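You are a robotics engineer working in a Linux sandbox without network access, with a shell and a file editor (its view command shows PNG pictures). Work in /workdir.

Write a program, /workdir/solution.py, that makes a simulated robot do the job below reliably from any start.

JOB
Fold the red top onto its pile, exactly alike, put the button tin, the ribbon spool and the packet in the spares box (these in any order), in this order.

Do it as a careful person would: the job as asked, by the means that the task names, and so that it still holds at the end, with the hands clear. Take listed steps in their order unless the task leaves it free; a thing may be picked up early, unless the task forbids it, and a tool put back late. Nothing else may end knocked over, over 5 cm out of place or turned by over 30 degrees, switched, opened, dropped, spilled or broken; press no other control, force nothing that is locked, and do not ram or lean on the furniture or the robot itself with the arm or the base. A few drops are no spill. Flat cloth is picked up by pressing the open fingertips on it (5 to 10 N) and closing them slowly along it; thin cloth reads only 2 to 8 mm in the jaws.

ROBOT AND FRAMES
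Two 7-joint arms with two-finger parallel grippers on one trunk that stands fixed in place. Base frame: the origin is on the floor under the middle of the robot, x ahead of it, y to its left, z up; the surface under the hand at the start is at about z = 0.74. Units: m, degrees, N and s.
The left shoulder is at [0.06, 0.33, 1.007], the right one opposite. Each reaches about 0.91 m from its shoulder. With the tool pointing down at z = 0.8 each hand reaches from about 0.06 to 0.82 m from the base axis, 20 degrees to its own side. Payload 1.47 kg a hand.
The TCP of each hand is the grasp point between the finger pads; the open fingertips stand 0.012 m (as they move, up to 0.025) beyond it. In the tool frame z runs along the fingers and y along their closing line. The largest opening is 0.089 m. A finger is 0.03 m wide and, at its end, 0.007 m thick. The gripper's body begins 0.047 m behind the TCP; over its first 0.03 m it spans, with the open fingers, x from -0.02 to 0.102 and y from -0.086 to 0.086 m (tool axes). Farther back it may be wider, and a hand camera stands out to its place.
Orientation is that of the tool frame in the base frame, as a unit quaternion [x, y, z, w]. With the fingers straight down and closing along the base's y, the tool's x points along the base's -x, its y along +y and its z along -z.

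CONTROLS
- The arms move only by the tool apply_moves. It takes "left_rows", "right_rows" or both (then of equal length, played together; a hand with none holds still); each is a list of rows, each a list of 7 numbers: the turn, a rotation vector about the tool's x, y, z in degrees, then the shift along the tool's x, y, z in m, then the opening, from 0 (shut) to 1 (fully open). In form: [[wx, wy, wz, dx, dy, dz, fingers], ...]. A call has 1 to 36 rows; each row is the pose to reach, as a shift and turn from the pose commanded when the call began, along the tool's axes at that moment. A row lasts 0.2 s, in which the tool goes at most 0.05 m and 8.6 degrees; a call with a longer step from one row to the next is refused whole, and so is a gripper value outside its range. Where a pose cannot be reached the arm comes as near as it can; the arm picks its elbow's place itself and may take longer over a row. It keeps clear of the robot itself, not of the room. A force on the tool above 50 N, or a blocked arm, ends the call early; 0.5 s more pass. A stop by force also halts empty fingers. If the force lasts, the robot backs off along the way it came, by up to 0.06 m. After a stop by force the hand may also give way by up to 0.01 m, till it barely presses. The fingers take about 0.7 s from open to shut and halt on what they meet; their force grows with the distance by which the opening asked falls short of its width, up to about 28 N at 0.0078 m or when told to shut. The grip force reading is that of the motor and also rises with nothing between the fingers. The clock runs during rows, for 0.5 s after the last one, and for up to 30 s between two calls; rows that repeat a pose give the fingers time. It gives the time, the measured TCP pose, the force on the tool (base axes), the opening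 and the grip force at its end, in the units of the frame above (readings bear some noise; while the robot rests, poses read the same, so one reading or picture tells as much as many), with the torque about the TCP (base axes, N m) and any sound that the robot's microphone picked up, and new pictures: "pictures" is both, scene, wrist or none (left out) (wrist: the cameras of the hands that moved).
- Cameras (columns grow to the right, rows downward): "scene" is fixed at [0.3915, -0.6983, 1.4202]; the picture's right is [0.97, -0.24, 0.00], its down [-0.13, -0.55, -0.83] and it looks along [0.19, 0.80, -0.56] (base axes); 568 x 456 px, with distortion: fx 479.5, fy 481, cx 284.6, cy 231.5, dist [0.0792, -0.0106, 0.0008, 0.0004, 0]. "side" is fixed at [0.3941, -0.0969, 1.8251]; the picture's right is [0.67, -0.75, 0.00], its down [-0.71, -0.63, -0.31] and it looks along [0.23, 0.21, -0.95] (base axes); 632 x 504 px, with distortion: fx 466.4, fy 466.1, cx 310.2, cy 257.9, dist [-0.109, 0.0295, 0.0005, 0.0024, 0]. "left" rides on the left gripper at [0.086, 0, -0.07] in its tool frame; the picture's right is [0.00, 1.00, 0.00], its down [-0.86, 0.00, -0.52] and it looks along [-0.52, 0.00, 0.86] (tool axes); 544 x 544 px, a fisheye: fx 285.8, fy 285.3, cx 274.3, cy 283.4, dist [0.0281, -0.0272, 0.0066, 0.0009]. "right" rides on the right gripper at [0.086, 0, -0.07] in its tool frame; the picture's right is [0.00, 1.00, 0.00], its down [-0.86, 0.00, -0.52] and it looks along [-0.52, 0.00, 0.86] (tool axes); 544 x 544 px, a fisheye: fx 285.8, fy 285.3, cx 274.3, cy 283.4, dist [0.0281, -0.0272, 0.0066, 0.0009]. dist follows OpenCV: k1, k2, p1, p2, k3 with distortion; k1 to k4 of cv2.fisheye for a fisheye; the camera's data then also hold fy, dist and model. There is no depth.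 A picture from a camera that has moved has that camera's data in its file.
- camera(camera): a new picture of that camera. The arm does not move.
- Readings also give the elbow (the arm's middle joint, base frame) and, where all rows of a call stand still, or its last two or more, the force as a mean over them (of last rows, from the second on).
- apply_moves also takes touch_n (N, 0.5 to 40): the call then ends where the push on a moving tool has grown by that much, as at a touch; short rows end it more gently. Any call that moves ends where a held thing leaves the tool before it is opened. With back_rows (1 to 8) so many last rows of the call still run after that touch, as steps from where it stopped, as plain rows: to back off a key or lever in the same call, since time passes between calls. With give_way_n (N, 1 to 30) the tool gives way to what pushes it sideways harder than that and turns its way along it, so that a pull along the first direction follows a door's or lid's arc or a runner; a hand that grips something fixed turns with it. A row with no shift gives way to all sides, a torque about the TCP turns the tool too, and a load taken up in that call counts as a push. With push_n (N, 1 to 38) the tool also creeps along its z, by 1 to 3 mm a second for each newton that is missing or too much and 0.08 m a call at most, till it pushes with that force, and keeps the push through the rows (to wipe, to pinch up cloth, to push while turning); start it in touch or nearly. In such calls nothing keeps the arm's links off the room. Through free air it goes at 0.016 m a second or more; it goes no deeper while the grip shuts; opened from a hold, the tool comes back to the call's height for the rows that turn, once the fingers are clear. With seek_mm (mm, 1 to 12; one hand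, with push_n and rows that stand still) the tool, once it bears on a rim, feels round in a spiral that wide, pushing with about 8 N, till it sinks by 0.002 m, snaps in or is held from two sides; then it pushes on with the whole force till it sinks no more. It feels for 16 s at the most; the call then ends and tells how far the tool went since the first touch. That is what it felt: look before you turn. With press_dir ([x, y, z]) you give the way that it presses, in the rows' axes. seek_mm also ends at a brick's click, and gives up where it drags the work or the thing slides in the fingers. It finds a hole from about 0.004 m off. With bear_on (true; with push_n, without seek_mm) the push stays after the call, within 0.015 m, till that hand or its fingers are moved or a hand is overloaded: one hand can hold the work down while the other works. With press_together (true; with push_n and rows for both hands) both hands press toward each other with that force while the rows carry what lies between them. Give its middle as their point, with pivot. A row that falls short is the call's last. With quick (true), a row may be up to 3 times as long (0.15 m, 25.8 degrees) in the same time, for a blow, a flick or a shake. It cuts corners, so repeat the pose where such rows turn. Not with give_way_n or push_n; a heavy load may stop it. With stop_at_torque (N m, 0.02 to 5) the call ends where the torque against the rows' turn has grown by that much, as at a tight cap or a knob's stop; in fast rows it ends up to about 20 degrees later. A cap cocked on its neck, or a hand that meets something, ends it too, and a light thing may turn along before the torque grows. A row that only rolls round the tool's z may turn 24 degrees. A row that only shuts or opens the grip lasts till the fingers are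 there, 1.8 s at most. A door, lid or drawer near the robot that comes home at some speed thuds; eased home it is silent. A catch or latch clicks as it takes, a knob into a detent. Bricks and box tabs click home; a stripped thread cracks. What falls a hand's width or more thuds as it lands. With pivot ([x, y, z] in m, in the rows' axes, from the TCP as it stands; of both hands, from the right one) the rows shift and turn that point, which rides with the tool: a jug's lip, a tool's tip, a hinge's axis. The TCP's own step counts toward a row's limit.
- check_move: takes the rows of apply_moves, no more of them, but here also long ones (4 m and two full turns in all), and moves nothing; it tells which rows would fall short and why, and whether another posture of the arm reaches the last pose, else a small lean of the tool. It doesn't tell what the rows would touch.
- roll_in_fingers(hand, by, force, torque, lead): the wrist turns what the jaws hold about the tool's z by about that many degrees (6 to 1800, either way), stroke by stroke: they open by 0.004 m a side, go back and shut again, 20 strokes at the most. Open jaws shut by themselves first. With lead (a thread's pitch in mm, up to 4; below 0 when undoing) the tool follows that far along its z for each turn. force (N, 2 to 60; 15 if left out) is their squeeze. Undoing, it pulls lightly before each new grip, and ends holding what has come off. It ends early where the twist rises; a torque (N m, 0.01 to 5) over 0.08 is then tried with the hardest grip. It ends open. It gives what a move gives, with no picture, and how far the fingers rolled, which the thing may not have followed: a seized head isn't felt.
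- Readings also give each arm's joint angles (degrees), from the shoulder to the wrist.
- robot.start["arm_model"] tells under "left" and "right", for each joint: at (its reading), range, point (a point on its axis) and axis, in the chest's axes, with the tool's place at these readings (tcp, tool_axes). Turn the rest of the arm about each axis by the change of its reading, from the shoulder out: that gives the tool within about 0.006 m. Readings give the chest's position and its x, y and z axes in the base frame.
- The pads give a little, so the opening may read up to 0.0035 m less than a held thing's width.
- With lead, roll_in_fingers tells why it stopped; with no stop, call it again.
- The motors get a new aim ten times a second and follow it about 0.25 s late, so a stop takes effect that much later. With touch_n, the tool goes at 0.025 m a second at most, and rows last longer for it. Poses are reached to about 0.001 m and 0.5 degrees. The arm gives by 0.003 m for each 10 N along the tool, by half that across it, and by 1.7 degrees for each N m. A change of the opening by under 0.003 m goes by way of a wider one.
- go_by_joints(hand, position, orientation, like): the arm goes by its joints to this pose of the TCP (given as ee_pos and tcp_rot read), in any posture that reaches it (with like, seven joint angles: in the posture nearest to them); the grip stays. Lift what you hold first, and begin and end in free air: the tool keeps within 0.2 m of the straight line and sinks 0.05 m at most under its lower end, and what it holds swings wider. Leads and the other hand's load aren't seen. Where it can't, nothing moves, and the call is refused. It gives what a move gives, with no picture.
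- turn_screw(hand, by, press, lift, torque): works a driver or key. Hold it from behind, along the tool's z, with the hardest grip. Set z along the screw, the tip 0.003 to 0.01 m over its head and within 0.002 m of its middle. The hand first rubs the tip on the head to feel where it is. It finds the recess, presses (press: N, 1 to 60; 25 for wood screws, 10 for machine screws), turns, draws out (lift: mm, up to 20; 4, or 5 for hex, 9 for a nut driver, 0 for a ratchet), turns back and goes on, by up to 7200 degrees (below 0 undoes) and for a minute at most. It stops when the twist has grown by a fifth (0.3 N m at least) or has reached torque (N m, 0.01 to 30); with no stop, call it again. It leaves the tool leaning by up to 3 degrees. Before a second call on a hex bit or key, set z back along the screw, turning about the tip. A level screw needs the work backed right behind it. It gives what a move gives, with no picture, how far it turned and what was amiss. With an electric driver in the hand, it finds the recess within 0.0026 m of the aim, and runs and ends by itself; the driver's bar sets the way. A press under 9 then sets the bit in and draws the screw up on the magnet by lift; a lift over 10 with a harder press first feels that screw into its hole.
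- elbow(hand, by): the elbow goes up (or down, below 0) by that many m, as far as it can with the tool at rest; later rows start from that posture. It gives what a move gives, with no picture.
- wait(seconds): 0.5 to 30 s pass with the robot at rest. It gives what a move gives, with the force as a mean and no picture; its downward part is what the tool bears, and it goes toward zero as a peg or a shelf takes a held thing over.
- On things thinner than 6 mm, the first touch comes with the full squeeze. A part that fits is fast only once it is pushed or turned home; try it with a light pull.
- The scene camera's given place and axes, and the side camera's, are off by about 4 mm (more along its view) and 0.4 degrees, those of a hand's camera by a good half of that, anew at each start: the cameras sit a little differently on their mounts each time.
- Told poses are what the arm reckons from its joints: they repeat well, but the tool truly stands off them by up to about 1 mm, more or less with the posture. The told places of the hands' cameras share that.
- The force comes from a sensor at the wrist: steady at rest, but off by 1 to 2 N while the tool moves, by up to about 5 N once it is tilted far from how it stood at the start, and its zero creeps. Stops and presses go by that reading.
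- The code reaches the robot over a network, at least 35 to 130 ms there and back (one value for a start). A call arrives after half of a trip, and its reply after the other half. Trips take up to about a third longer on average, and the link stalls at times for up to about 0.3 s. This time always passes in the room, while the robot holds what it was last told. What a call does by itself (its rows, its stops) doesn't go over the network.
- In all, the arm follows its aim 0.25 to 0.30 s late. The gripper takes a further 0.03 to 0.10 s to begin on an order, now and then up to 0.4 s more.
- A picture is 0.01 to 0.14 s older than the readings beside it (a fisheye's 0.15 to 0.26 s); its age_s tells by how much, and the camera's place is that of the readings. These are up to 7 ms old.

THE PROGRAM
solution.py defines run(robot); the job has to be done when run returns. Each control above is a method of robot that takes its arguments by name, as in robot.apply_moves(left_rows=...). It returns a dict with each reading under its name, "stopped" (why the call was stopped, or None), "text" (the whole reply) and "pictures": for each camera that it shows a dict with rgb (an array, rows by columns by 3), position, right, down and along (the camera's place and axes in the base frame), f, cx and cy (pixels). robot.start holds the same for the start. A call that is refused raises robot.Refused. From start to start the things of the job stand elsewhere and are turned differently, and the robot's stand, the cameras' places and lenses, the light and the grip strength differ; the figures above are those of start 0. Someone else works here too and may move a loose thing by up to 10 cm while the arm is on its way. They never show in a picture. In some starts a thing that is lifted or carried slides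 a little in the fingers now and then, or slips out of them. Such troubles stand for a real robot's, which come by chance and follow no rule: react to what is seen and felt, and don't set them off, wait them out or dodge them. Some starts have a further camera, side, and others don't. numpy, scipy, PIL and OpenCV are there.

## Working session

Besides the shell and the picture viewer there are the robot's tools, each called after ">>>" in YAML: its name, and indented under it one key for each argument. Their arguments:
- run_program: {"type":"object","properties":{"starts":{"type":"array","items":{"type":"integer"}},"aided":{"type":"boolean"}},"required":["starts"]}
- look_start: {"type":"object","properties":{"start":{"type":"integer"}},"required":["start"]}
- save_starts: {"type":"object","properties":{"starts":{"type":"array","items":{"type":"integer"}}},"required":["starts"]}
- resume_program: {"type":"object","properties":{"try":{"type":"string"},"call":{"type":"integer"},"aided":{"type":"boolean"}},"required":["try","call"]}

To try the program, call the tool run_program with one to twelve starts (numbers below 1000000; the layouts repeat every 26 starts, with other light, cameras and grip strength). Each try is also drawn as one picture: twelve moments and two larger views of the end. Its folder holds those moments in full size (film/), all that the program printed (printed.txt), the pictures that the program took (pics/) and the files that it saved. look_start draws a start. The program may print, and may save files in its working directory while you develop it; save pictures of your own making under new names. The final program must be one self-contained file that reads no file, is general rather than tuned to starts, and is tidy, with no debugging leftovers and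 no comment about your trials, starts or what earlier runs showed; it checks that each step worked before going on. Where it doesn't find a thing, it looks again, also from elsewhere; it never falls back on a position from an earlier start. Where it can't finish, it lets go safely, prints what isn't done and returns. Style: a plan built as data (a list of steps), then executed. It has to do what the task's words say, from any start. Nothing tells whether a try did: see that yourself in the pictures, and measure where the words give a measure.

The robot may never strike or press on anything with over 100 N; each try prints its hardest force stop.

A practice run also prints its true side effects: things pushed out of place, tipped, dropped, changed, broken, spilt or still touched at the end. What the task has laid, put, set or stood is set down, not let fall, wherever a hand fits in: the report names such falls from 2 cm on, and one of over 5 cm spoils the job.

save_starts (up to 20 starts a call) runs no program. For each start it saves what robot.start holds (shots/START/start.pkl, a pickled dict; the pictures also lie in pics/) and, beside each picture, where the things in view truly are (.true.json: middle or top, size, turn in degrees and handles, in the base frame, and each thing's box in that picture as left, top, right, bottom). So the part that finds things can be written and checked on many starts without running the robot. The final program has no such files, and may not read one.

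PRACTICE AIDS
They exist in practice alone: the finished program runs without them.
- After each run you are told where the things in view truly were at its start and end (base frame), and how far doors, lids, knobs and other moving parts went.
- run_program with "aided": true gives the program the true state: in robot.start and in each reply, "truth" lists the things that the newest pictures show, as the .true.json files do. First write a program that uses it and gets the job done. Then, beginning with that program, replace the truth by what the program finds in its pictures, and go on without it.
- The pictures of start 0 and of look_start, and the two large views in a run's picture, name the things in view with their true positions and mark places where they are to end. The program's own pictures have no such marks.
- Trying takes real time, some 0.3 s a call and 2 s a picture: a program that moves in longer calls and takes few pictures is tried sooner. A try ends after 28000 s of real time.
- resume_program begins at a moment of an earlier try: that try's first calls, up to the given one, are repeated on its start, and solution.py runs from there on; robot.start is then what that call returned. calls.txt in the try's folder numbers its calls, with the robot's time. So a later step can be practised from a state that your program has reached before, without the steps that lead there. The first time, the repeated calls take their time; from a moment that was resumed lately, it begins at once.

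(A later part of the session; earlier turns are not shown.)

```bash
cd /workdir/dev; cat c2_cloth.py
```

```text
# ---------------------------------------------------------------- the red top

Nip = namedtuple("Nip", "anchor outward yaw lean")  # where the inner finger stays, and the way to the outer one
Flap = namedtuple("Flap", "anchor target peak low lean", defaults=[0])  # the way of an edge that is folded over
UPRIGHT = np.zeros(2)


class Flat:
    """A top that lies flat: u runs from its shoulders to its hem, v to the left of its middle line."""

    def __init__(self, patch, angle=0):
        self.patch, self.origin, self.angle = patch, patch.mean(0), angle
        self.align(0, 0)

    def align(self, slope, shift):
        """Move the middle line, and measure the cloth along it."""
        self.origin = self.origin + shift * unit(self.angle + 90)
        self.angle += math.degrees(math.atan(slope))
        self.u, self.v = unit(self.angle), unit(self.angle + 90)
        u, v = (self.patch - self.origin) @ self.u, (self.patch - self.origin) @ self.v
        if abs(v).min() > 0.01:
            raise Trouble("the red top doesn't lie straight")
        neck, hem = np.percentile(u[abs(v) < 0.08], [0, 100])
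        self.origin, self.length, self.points = self.origin + neck * self.u, hem - neck, np.c_[u - neck, v]

    def centred(self, first, last):
        """With the middle line between the sides, along a stretch given in shares of the length."""
        for _ in range(2):
            self.align(*(self.line(1, first, last) + self.line(-1, first, last)) / 2)
        return self

    def at(self, u, v):
        return self.origin + turned((u, v), self.angle)

    def edge(self, side, u, within=0.003):
        """How far the cloth reaches out to one side."""
        return np.max(side * self.points[abs(self.points[:, 0] - u) < within, 1], initial=0)

    def width(self, u, within=0.003):
        return self.edge(1, u, within) + self.edge(-1, u, within)

    def ends(self, v):
        """Where the cloth begins and ends, from the shoulders."""
        cut = self.points[abs(self.points[:, 1] - v) < 0.002, 0]
        return np.min(cut, initial=self.length), np.max(cut, initial=0)

    def line(self, side, first, last):
        """Slope and offset of one side's edge."""
        cuts = self.length * np.linspace(first, last, 12)
        return np.polyfit(cuts, [side * self.edge(side, u) for u in cuts], 1)

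    def collar(self):
        """The middle of the notch that the collar makes in the outline, if that is clear, and its depth."""
        cuts = np.arange(-0.11, 0.11, 0.002)
        outline = np.minimum([self.ends(v)[0] for v in cuts], 0.06)

        def depth(pair):
            return outline[pair[0] + 8:pair[1] - 7].mean() - outline[list(pair)].mean()

        pair = max(((middle - half, middle + half) for middle in range(42, 69) for half in range(21, 30)), key=depth)
        return cuts[list(pair)].mean() * (depth(pair) > 0.0085), depth(pair)


def sleeve_end(points, way):
    """The middle of a sleeve, a finger's bite from its end."""
    return points[abs(points @ way - (points @ way).max() + 0.033) < 0.003].mean(0)


class Top:
    """The steps that take the red top from a heap to its pile. Each check measures the top for the next step."""

    def __init__(self, arms, table):
        self.arms, self.table = arms, table
        self.heap = self.near = self.neck = self.slant = self.rest = self.middle = None
        self.flat = self.packet = self.grown = None
        self.misses = 0

    def note(self, *a):
        pass

    def survey(self):
        """Find the pile; choose a lane whose far end both hands reach, and a heading that keeps the hem off the boards."""
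        self.arms.park()
        self.table.find_pile()
        picture = self.arms.look("left", (0.45, 0.25))
        self.near, left = table_edges(picture)
        self.neck = np.array([max(self.near + 0.01, 0.255), min(left - 0.28, 0.28)])
        self.slant = heading((0.6, 0.1 - self.neck[1]))
        self.rest = max(self.slant, heading((0.39, board_edge(picture) + 0.225 - self.neck[1])))
        self.heap = self.cloth(picture).mean(0)
        self.note("lane", self.near, left, self.neck, self.slant, self.rest, board_edge(picture))

    def is_found(self):
        return self.heap is not None and self.table.find_all()

    def lane(self, x):
        return self.neck + (x - self.neck[0]) * unit(self.slant) / unit(self.slant)[0]

    def needs(self, xy, margin=0.0):
        """Whether places lie where the top is going to be handled."""
        width = np.interp((xy - self.neck) @ unit(self.slant), (0.4, 0.5), (0.29, 0.195))
        return (((xy - self.neck) @ unit(self.slant - 90) < width + margin)
                | (np.linalg.norm(xy - self.heap, axis=-1) < 0.17 + margin))

    def cloth(self, picture, height=0.004):
        """The places that the top covers, by this picture or else by others."""
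        for picture in chain([picture], self.table.views()):
            for patch in red_patches(picture, TABLE + height):
                if length(patch.mean(0) - self.table.pile.xy) > 0.2:
                    return patch
        raise Trouble("the red top isn't in view")

    def see(self, xy, height=0.004):
        return self.cloth(self.arms.look("left", np.minimum(xy, (0.7, self.neck[1] + 0.05))), height)

    def nip(self, nips, opening=0.5, height=0.004, least=0.001):
        """Press the open fingertips on the cloth and draw the outer one up to the inner one; deeper after a miss."""
        arms, gap = self.arms, opening * JAW / 2
        down = {hand: reach(hand, nip.anchor + nip.outward * (gap - 0.008 * self.misses), TABLE + height,
                            nip.yaw, nip.lean, opening, level=True) for hand, nip in nips.items()}
        above = {hand: reach(hand, state[:2], TABLE + 0.14, state[3], state[4:6], opening) for hand, state in down.items()}
        shut = {hand: pose(down[hand][:2] - gap * turned(nip.outward, down[hand][3] - nip.yaw), grip=0)
                for hand, nip in nips.items()}
        arms.move(above, raised(down, 0.016), {**raised(down), "rows": 2})
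        arms.move({"rows": 3, **{hand: pose() for hand in nips}}, {"rows": 5, **shut}, push_n=6)
        self.note("shut")
        self.misses = self.misses + 1 if min(map(arms.width, nips)) < least else 0
        if self.misses:
            self.release({hand: nip.outward for hand, nip in nips.items()}, 0.015)
            raise Trouble("the fingers caught too little cloth")

    def release(self, ways, sweep, lift=0.004, opening=0.35):
        """Open with the inner finger still, stroke the pinched edge out flat, and rise."""
        start, gap = {hand: self.arms.state[hand] for hand in ways}, opening * JAW / 2

        def away(distance, rise):
            return {hand: reach(hand, state[:2] + ways[hand] * distance, state[2] + rise, state[3], state[4:6], opening)
                    for hand, state in start.items()}

        self.note("release")
        self.arms.move(away(0, 0), {**away(gap + sweep, lift), "rows": 3}, away(gap + sweep, 0.1))

    def spread(self):
        """Hang the top between the hands by its sleeve ends and draw it down onto the table."""
        arms, hang = self.arms, self.lane(0.42)
        outward = {hand: unit(self.slant + 90 * side) for hand, side in SIDE.items()}
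        patch = self.cloth(arms.look("left", self.heap - (0.06, 0)))
        if np.ptp(patch @ outward["left"]) > 0.36:
            nips = {hand: Nip(sleeve_end(patch, way), way, 180 + self.slant, UPRIGHT) for hand, way in outward.items()}
            yaws = {hand: 180 + self.slant for hand in HANDS}
        else:
            near, far = heap_ends(patch)
            line = heading(far - near)
            nips = {"left": Nip(near + turned((0.032, 0.013), line), unit(line + 225), line + 135, 20 * unit(line - 45)),
                    "right": Nip(far + turned((-0.032, 0.01), line), unit(line + 8), line + 98, 20 * unit(line + 98))}
            yaws = {"left": 60 + self.slant, "right": 220 + self.slant}
        span = nips["right"].anchor - nips["left"].anchor
        centre = nips["left"].anchor + span / 2

        def both(middle, z, half, share=1.0):
            arm = max(half, length(span) / 2 - 0.01) * unit((1 - share) * (180 + heading(span)) + share * (90 + self.slant))
            return {hand: reach(hand, middle + SIDE[hand] * arm, TABLE + z, (1 - share) * nip.yaw + share * yaws[hand],
                                (1 - share) * nip.lean) for hand, nip in nips.items()}

        def pull():
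            return (arms.force("right") - arms.force("left"))[1]

        for hand, nip in nips.items():
            arms.settle(hand, reach(hand, nip.anchor + 0.03 * nip.outward + (0, 0.1 * SIDE[hand]), 0.95, nip.yaw, nip.lean, 0.5))
        self.note("ready", arms.reading["left_joint angles"])
        self.nip(nips)
        arms.move(both(centre, 0.12, 0.11, 0.05), both(centre, 0.26, 0.15, 0.3),
                  both((centre + hang) / 2, 0.38, 0.18, 0.75), both(hang, 0.4, 0.2))
        slack = min(pull(), 2)
        for half in np.arange(0.212, 0.27, 0.006):
            arms.move(both(hang, 0.4, half))
            if pull() > slack + 2.5:
                break
        self.note("taut", half, slack, pull(), "scene")
        hem = self.lane(self.near - 0.155 * unit(self.slant)[1])
        way = [(-0.02, 0.36), (-0.02, 0.31), (0.06, 0.24), (0.18, 0.12), (0.275, 0.06), (0.305, 0.008)]
        arms.move(*[both(hem + u * unit(self.slant), z, half - 0.004) for u, z in way], speed=0.2)
        self.release(outward, 0.025, 0.01)

    def is_spread(self):
        """The body lies flat, with the hem near and the sleeves far; the shoulders may be folded under it."""
        top = self.flat = Flat(self.see(self.lane(0.42)), 180 + self.slant).centred(0.53, 0.87)
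        self.note("spread", top.origin, top.angle, top.length, top.edge(1, 0.18))
        return (abs(top.angle - 180 - self.slant) < 15 and top.length > 0.26
                and top.width(0.08, 0.1) > 0.38 and 0.28 < top.width(top.length - 0.08, 0.06) < 0.35)

    def turn_over(self):
        """Turn the body off the shoulders like a page; if they lie open, hang the top by its hem and draw it down."""
        top = self.flat
        ahead = -top.u
        hems = {hand: top.at(top.ends(-0.125 * side)[1] - 0.02, -0.142 * side) for hand, side in SIDE.items()}
        nips = {hand: Nip(hems[hand], top.u, top.angle + 90 * side, 12 * side * top.v) for hand, side in SIDE.items()}
        page = np.mean([(top.origin - hem) @ ahead for hem in hems.values()])
        end = page + max(page, 0.275) + 0.045
        while max(length(hem + end * ahead - SHOULDER[hand][:2]) for hand, hem in hems.items()) > 0.85:
            end -= 0.005
        self.note("page", page, end)
        page = min(page, end / 2 - 0.015)

        def both(u, z):
            return raised({hand: reach(hand, nip.anchor + u * ahead - 0.006 * SIDE[hand] * top.v, TABLE + z,
                                       nip.yaw, nip.lean * (1 - u / end), 0) for hand, nip in nips.items()})

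        for hand, nip in nips.items():
            self.arms.settle(hand, reach(hand, nip.anchor + 0.06 * ahead, 0.93, nip.yaw, nip.lean, 0.5))
        self.nip(nips)
        if top.length < 0.345:
            way = page * np.array([(0.1, 0.2), (0.45, 0.62), (1, 0.82), (1.6, 0.55)])
        else:
            way = [(0.04, 0.1), (0.12, 0.3), (0.1, 0.46), (0.02, 0.46), (0.06, 0.41), (0.15, 0.33), (0.34, 0.15), (0.48, 0.06)]
        self.arms.move(*[both(u, z) for u, z in way], both(end, 0.012), speed=0.2)
        self.note("pull", self.arms.force("left"), self.arms.force("right"))
        self.release({hand: ahead for hand in HANDS}, 0.04, 0.01)

    def is_face_down(self, x=0.62):
        top = self.flat = Flat(self.see(self.lane(x)), self.slant).centred(0.55, 0.85)
        top.align(0, top.collar()[0])
        self.note("turned", top.origin, top.angle, top.length, top.collar()[1], top.edge(1, 0.3), top.edge(-1, 0.1, 0.1), top.edge(1, 0.1, 0.1))
        return top.length > 0.32 and min(top.edge(side, 0.08, 0.08) for side in (-1, 1)) > 0.18

    def drag(self, presses, neck, angle):
        """Slide the flat top till its collar lies at a place; each hand presses on it at its (u, v, opening)."""
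        def place(origin, turn):
            return {hand: reach(hand, origin + turned((u, v), turn), TABLE + 0.005, 180 + turn - 25 * SIDE[hand],
                                grip=opening, level=True) for hand, (u, v, opening) in presses.items()}

        down = place(self.flat.origin, self.flat.angle)
        self.arms.move({"left": raised(down, 0.1)["left"]}, raised(down, 0.1), raised(down, 0.016), {**raised(down), "rows": 2})
        self.arms.move({**raised(down), "rows": 3}, raised(place(neck, angle)), speed=0.1, push_n=4)
        self.flat.origin, self.flat.angle = neck, angle
        self.note("slid")
        self.arms.lift_off()

    def draw_near(self):
        self.drag({hand: (self.flat.ends(0.105 * side)[0] + 0.018, 0.105 * side, 0.9) for hand, side in SIDE.items()},
                  self.neck, self.rest)

    def is_near(self):
        return self.is_face_down(0.5) and length(self.flat.origin - self.neck) < 0.06

    def smooth(self):
        """Pull out a pleat or a tucked collar: drag the top away by its hem, and back by its shoulders."""
        if self.flat.length < 0.416 or self.flat.collar()[1] < 0.0088:
            self.drag({hand: (self.flat.length - 0.06, 0.105 * side, 0.9) for hand, side in SIDE.items()},
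                      self.lane(0.41), self.rest)
            if self.is_face_down():
                self.draw_near()

    def slide_over(self):
        """Slide the top as far toward the middle as there is room, so that both hands reach its left side."""
        board = board_edge(self.arms.look("left", self.flat.at(0.25, 0)))
        limits = [board + 0.095, self.table.pile.xy[1] + 0.31, *(thing.xy[1] + 0.12 for thing in self.table.spares)]
        self.middle = np.array([max(self.near + 0.01, 0.228), np.clip(max(limits), 0, 0.125)])
        self.note("middle", np.array(limits))
        beside_sleeve = (0.07, 0.027 - self.flat.edge(SIDE["right"], 0.07), 0.25)
        self.drag({"left": beside_sleeve, "right": (0.36, -0.03, 0.9)}, self.middle, 0)

    def is_in_middle(self):
        return self.is_side_in(SIDE["right"]) and length(self.flat.origin - self.middle) < 0.06

    def fold_in(self, side, flaps, sweep):
        """Turn one side inward, by the flap given for each hand; the right hand finishes first."""
        arms, outward, yaw = self.arms, side * self.flat.v, 180 + self.flat.angle
        arms.move({"left": reach("left", flaps["left"].anchor, 0.9, yaw, grip=0.5)})
        self.nip({hand: Nip(flap.anchor, outward, yaw, UPRIGHT) for hand, flap in flaps.items()})
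        taken = dict(arms.state)

        def over(hand, share, drop=0.0, lean=0):
            flap = flaps[hand]
            return reach(hand, taken[hand][:2] + share * (flap.target - flap.anchor),
                         TABLE + flap.peak + drop * (flap.low - flap.peak),
                         yaw + (1 - share) * (taken[hand][3] - yaw), (flap.lean + lean) * outward)

        arms.move(*[{hand: over(hand, share) for hand in flaps} for share in (0.4, 0.56)])
        if "right" in flaps:
            arms.move({"left": over("left", 0.85, 0.55), "right": over("right", 1, 1)})
            self.release({"right": -outward}, 0.015)
            arms.move({"right": parked("right")})
        arms.move({"left": over("left", 1, 1, 38)})
        self.release({"left": -outward}, sweep)

    def sleeve(self, side):
        top, crease = self.flat, 0.092
        u, v = sleeve_end(top.points[top.points[:, 0] < 0.26] * (1, side), (0, 1))
        return Flap(top.at(u, side * v), top.at(u - 0.005, side * (2 * crease - v)),
                    0.013 + 0.9 * (v - crease), 0.03 + 0.005 * side)

    def hem(self, side):
        """The side seam, as near to the hem as the right hand reaches with ease."""
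        top = self.flat
        crease, lean = (0.088, 24) if side == SIDE["left"] else (0.086, 0)
        u = top.ends(0.12 * side)[1] - 0.03
        u -= np.clip(1.3 * (length(top.at(u, 0.125 * side) - SHOULDER["right"][:2]) - 0.748), 0, 0.055)
        v = top.edge(side, u) - 0.021
        return Flap(top.at(u, side * v), top.at(u, side * (2 * crease - v)), 0.013 + 0.8 * (v - crease), 0.018, lean)

    def fold_side(self, side):
        """Lay a sleeve across the back, and with it the corner of the hem."""
        self.fold_in(side, {"left": self.sleeve(side), "right": self.hem(side)} if self.hem_corner(side)[1] > 0.125
                     else {"left": self.sleeve(side)}, 0.02)

    def is_side_in(self, side):
        top = self.flat = Flat(self.see(self.flat.at(0.25, 0), 0.008), self.flat.angle)
        if side < 0:
            top.align(*top.line(1, 0.55, 0.85) - (0, min(0.155, top.width(0.25) - 0.08)))
            top.align(0, top.collar()[0])
        else:
            top.centred(0.14, 0.48)
        self.note("side", top.origin, top.angle, np.array(top.collar()), np.array([[top.edge(s, u, 0.01) for u in (0.06, 0.13, 0.2, 0.3, 0.38)] for s in (-1, 1)]))
        return top.length > 0.33 and top.edge(side, 0.09, 0.09) < 0.125

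    def hem_corner(self, side):
        top = self.flat
        return farthest(top.points[top.points[:, 0] > top.length - 0.12] * (1, side), unit(80))

    def fold_corner(self, side):
        """Bring in the corner of the hem if it still sticks out."""
        top, (u, v) = self.flat, self.hem_corner(side)
        if v > 0.1:
            target = top.at(min(u, top.length - 0.045), side * np.interp(v, (0.095, 0.15), (0.078, 0.054)))
            anchor = top.at(u - 0.033, side * (min(v, top.edge(side, u - 0.033) + 0.006) - 0.034))
            self.fold_in(side, {"left": Flap(anchor, target, 0.013 + 0.3 * v, 0.02)}, 0.012)

    def is_corner_in(self, side):
        return self.is_side_in(side) and self.hem_corner(side)[1] < 0.118

    def abreast(self, middle, z, angle, apart, grip=KEEP):
        """Both hands side by side, leaning toward each other, their fingers closing along the heading."""
        left = unit(angle + 90)
        return {hand: reach(hand, middle + apart * side * left, z, 180 + 90 * side + angle, -12 * side * left, grip)
                for hand, side in SIDE.items()}

    def nip_end(self, middle, angle, apart, opening, least, pitch=0):
        """Take the far end of the folded cloth with both hands."""
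        ahead, left = unit(angle), unit(angle + 90)
        above = self.abreast(middle, 0.95, angle, apart + 0.05, opening)
        self.arms.move({"left": above["left"]})
        self.arms.settle("right", above["right"])
        self.nip({hand: Nip(middle + apart * side * left, ahead, 180 + 90 * side + angle, pitch * ahead - 12 * side * left)
                  for hand, side in SIDE.items()}, opening, 0.005, least)

    def halve(self):
        """Lay the hem over onto the shoulders."""
        top, bite, fold = self.flat, 0.03, 0.2
        right, left = (top.edge(side, top.length - 0.035) for side in (-1, 1))
        middle, apart = (left - right) / 2, max(0.052, (left + right) / 2 - 0.022)
        hem = np.median([top.ends(middle + v)[1] for v in (-0.04, 0, 0.04)])
        flap = hem - bite - fold
        self.nip_end(top.at(hem - bite, middle), top.angle, apart, 0.5, 0.002)
        way = [(0.2 * flap, 0.75 * flap), (0.012 - 0.15 * flap, 0.8 * flap), (0.012 - 0.85 * flap, 0.035), (0.012 - flap, 0.014)]
        self.arms.move(*[self.abreast(top.at(fold + u, 0), TABLE + 0.012 + z, top.angle, min(apart, 0.064)) for u, z in way],
                       speed=0.15)
        self.release({hand: -top.u for hand in HANDS}, 0.02)

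    def is_halved(self):
        self.packet = Flat(self.see(self.flat.at(0.2, 0), 0.014), self.flat.angle)
        return self.packet.length < 0.28

    def stack(self):
        """Hang the packet by its fold and draw it down onto the pile, which turns its front up."""
        self.table.find_pile()
        arms, pile, top, drop = self.arms, self.table.pile, self.packet, 0.203
        end = np.median([top.ends(v)[1] for v in (-0.05, 0, 0.05)])
        right, left = (top.edge(side, end - 0.03) for side in (-1, 1))
        fold, apart = top.at(end, (left - right) / 2), max(0.052, (left + right) / 2 - 0.022)
        front = fold - self.flat.at(0, self.flat.collar()[0] / 2)
        angle, aim = heading(front), pile.angle - 1.5
        self.note("packet", length(front), top.length, angle - top.angle, left + right)
        self.nip_end(fold - 0.045 * unit(angle), angle, apart, 0.7, 0.004, -6)
        lift = [(0.07, TABLE + 0.06), (0.145, TABLE + 0.85 * drop), (0.145, pile.level + drop + 0.04)]
        arms.move(*[self.abreast(fold - back * unit(angle), z, angle, apart) for back, z in lift], speed=0.18)
        self.note("hang", "scene")
        goal = pile.xy - 0.5 * (length(front) - 0.205) * unit(aim) + (0.006, -0.004)
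        arms.move(self.abreast(goal + 0.15 * unit(aim), pile.level + drop + 0.035, aim, apart), speed=0.2)
        way = [(0.15, drop - 0.012), (0.085, drop - 0.03), (0.008, drop - 0.095), (-0.056, 0.042), (-0.073, 0.028)]
        arms.move(*[self.abreast(goal + x * unit(aim), pile.level + z, aim, apart) for x, z in way], speed=0.12)
        self.release({hand: -unit(aim) for hand in HANDS}, 0.022)
        arms.move({"left": pose((0.42, 0.05), 1.02, 220, UPRIGHT), "right": reach("right", pile.xy - (0, 0.05), 1.0, 130)})

    def is_stacked(self):
        """The pile has grown, and its print shows on top."""
        pile, self.grown = self.table.pile, self.table.view_pile(self.table.pile.xy)
        self.note("end", "scene", self.grown.level - pile.level, len(self.grown.pattern))
        self.note("offset", self.grown.xy - pile.xy, pile.outside(self.grown.patch - pile.xy, pile.angle).max(), squareness(self.grown.patch))
        return self.grown.level > pile.level + 0.012 and len(self.grown.pattern) > len(pile.pattern) / 2

    def pat(self):
        """Pat down the middle of the packet and the corners by which it was held."""
        pile = self.table.pile
        for *place, height in [(0.02, 0, 0.02), (-0.085, 0.05, 0.022), (-0.085, -0.05, 0.022)]:
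            down = {"right": reach("right", pile.xy + turned(place, pile.angle), pile.level + height, 180 + pile.angle,
                                   grip=0.55, level=True)}
            self.arms.move(raised(down, 0.06), raised(down, 0.02))
            self.arms.move(raised(down), touch_n=8)
            self.note("pat")
            self.arms.move(raised(down, 0.06))

    def is_neat(self):
        pile = self.table.pile
        return self.is_stacked() and pile.outside(self.grown.patch - pile.xy, pile.angle).max() < 0.03
```

```bash
cd /workdir/dev; cat t_fd.py; cat ed.py; cat final.py; cat show.py; ls /workdir; ls /workdir/*/ | head -50
```

```text
import sys,re
from geo import *
G={}; exec(''.join(open(f).read() for f in ('c1_base.py','c1b_things.py','c3_spares.py','c2_cloth.py')),G); globals().update({k:v for k,v in G.items() if k not in('project',)})
exec(open('piles.py').read())
pos=lambda f:np.array(json.load(open(f[:-3]+'json'))['position'])
def stage(d,k):
    l=[f for f in sorted(glob.glob(d+'/pics/*_left.png'))[1:] if pos(f)[2]>1.21][2:]; l=[f for i,f in enumerate(l) if i==0 or int(f[-12:-9])>int(l[i-1][-12:-9])+1]
    return l[k]
def flat(d,k):
    s=int(re.search(r'start(\d+)',d).group(1)); P=PILES[s%26]
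    q=[q for q in red_patches(load(stage(d,k))) if length(q.mean(0)-P[:2])>0.2][0]
    t=Flat(q,-10).centred(0.55,0.85); t.align(0,t.collar()[0]); return s,t
if __name__=='__main__':
  for r in sys.argv[1:]:
    for d in sorted(glob.glob(f'/workdir/runs/{r}_start*')):
        s,t=flat(d,2)
        print(r,s,'len %.3f col %.4f'%(t.length,t.collar()[1]),[round(1000*t.ends(v)[0]) for v in (-0.15,-0.11,-0.08,-0.05,0,0.05,0.08,0.11,0.15)])
def edit(f,*pairs):
    s=open(f).read()
    for a,b in pairs:
        assert a in s,(f,a)
        s=s.replace(a,b)
    open(f,'w').write(s)
def between(f,a,b,new):
    s=open(f).read(); i=s.index(a); j=s.index(b,i); open(f,'w').write(s[:i]+new+s[j:])
import re,ast,sys
s=''.join(open('/workdir/dev/'+f).read() for f in ('c1_base.py','c1b_things.py','c3_spares.py','c2_cloth.py','c4_plan.py'))
s=s.replace("    def note(self, *a):\n        pass\n\n","")
s=''.join(l for l in s.splitlines(True) if not re.match(r'\s*(self\.note\(|self\.score =)',l))
assert 'note(' not in s and 'V[' not in s and '.score' not in s
ast.parse(s)
open('/workdir/solution.py','w').write(s)
print(len(s.splitlines()),'lines; longest',max(map(len,s.splitlines())))
"""show.py RUN idx [starts]: a.png = cloth stages (chosen indices of the looks after the first lay; E = on the pile; S = from the scene camera)"""
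import sys,glob,re,subprocess,os
from geo import *; from mont import mont; from fin import fin,br,PILES
run=sys.argv[1]; D=sorted(glob.glob(f'/workdir/runs/{run}_start*'),key=lambda d:int(re.search(r'start(\d+)',d).group(1)))
if len(sys.argv)>3: D=[d for d in D if d.split('start')[1] in sys.argv[3].split(',')]
idx=sys.argv[2].split(','); A=[];L=[]; w=int(os.environ.get('W',300)); res=0.6/w
pos=lambda f:np.array(json.load(open(f[:-3]+'json'))['position'])
for d in D:
    s=int(re.search(r'start(\d+)',d).group(1)); P=PILES[s%26]
    r=[f for f in sorted(glob.glob(d+'/pics/*_right.png'))[1:] if np.linalg.norm(pos(f)[:2]-(P[0]+0.066,P[1]))<0.05 and abs(pos(f)[2]-1.144)<0.01]
    l=[f for f in sorted(glob.glob(d+'/pics/*_left.png'))[1:] if pos(f)[2]>1.21][2:]; l=[f for i,f in enumerate(l) if i==0 or int(f[-12:-9])>int(l[i-1][-12:-9])+1]
    for i in idx:
        im,lab=np.zeros((w,w,3),np.uint8),''
        if i=='E':
            if len(r)>1 or (r and os.environ.get('R')): im=fin(r[-1],z=0.828,half=0.16); lab=r[-1][-13:-10]
        elif i=='S':
            f=sorted(glob.glob(d+'/pics/*_scene.png'))[-1]; p=load(f); c=project(p,[*P[:2],0.8]); n=int(p['f']*0.36/np.linalg.norm(p['position']-[*P[:2],0.8]))
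            im=br(cv2.getRectSubPix(p['rgb'],(n,n),tuple(map(float,c)))[...,::-1])
        elif -len(l)<=int(i)<len(l):
            p=load(l[int(i)]); y=p['position'][1]; X0=0.28 if p['position'][0]>0.65 else 0.16
            im=grid(br(ortho(p,z=0.745,x0=X0,x1=X0+0.6,y0=y-0.3,y1=y+0.3,res=res)[...,::-1]),X0+0.6,y+0.3,res); lab=l[int(i)][-12:-9]
        A.append(im); L.append(f'{s} {lab}')
mont(A,'/workdir/dev/'+os.environ.get('O','a')+'.png',max(1,(1800//w)//len(idx))*len(idx),w,L)
dev
pics
runs
shots
solution.py
start0
/workdir/dev/:
a.png
b.png
bite.py
c1_base.py
c1b_things.py
c2_cloth.py
c3_spares.py
c4_plan.py
crop.py
dg.sh
dig.py
dry.sh
e21.py
e22.py
e23.py
e24.py
e25.py
e26.py
e27.py
e28.py
e28t.py
ed.py
fake.py
fin.py
final.py
geo.py
hem.py
hem0.py
hook.py
keys.py
kin.py
lib.py
mk.sh
mkkeys.py
mont.py
old
ov.py
piles.py
sc.py
show.py
sr.py
t_b2.py
t_board.py
t_c2.py
t_col.py
t_e2.py
t_edge.py
t_fd.py
t_feat.py
```

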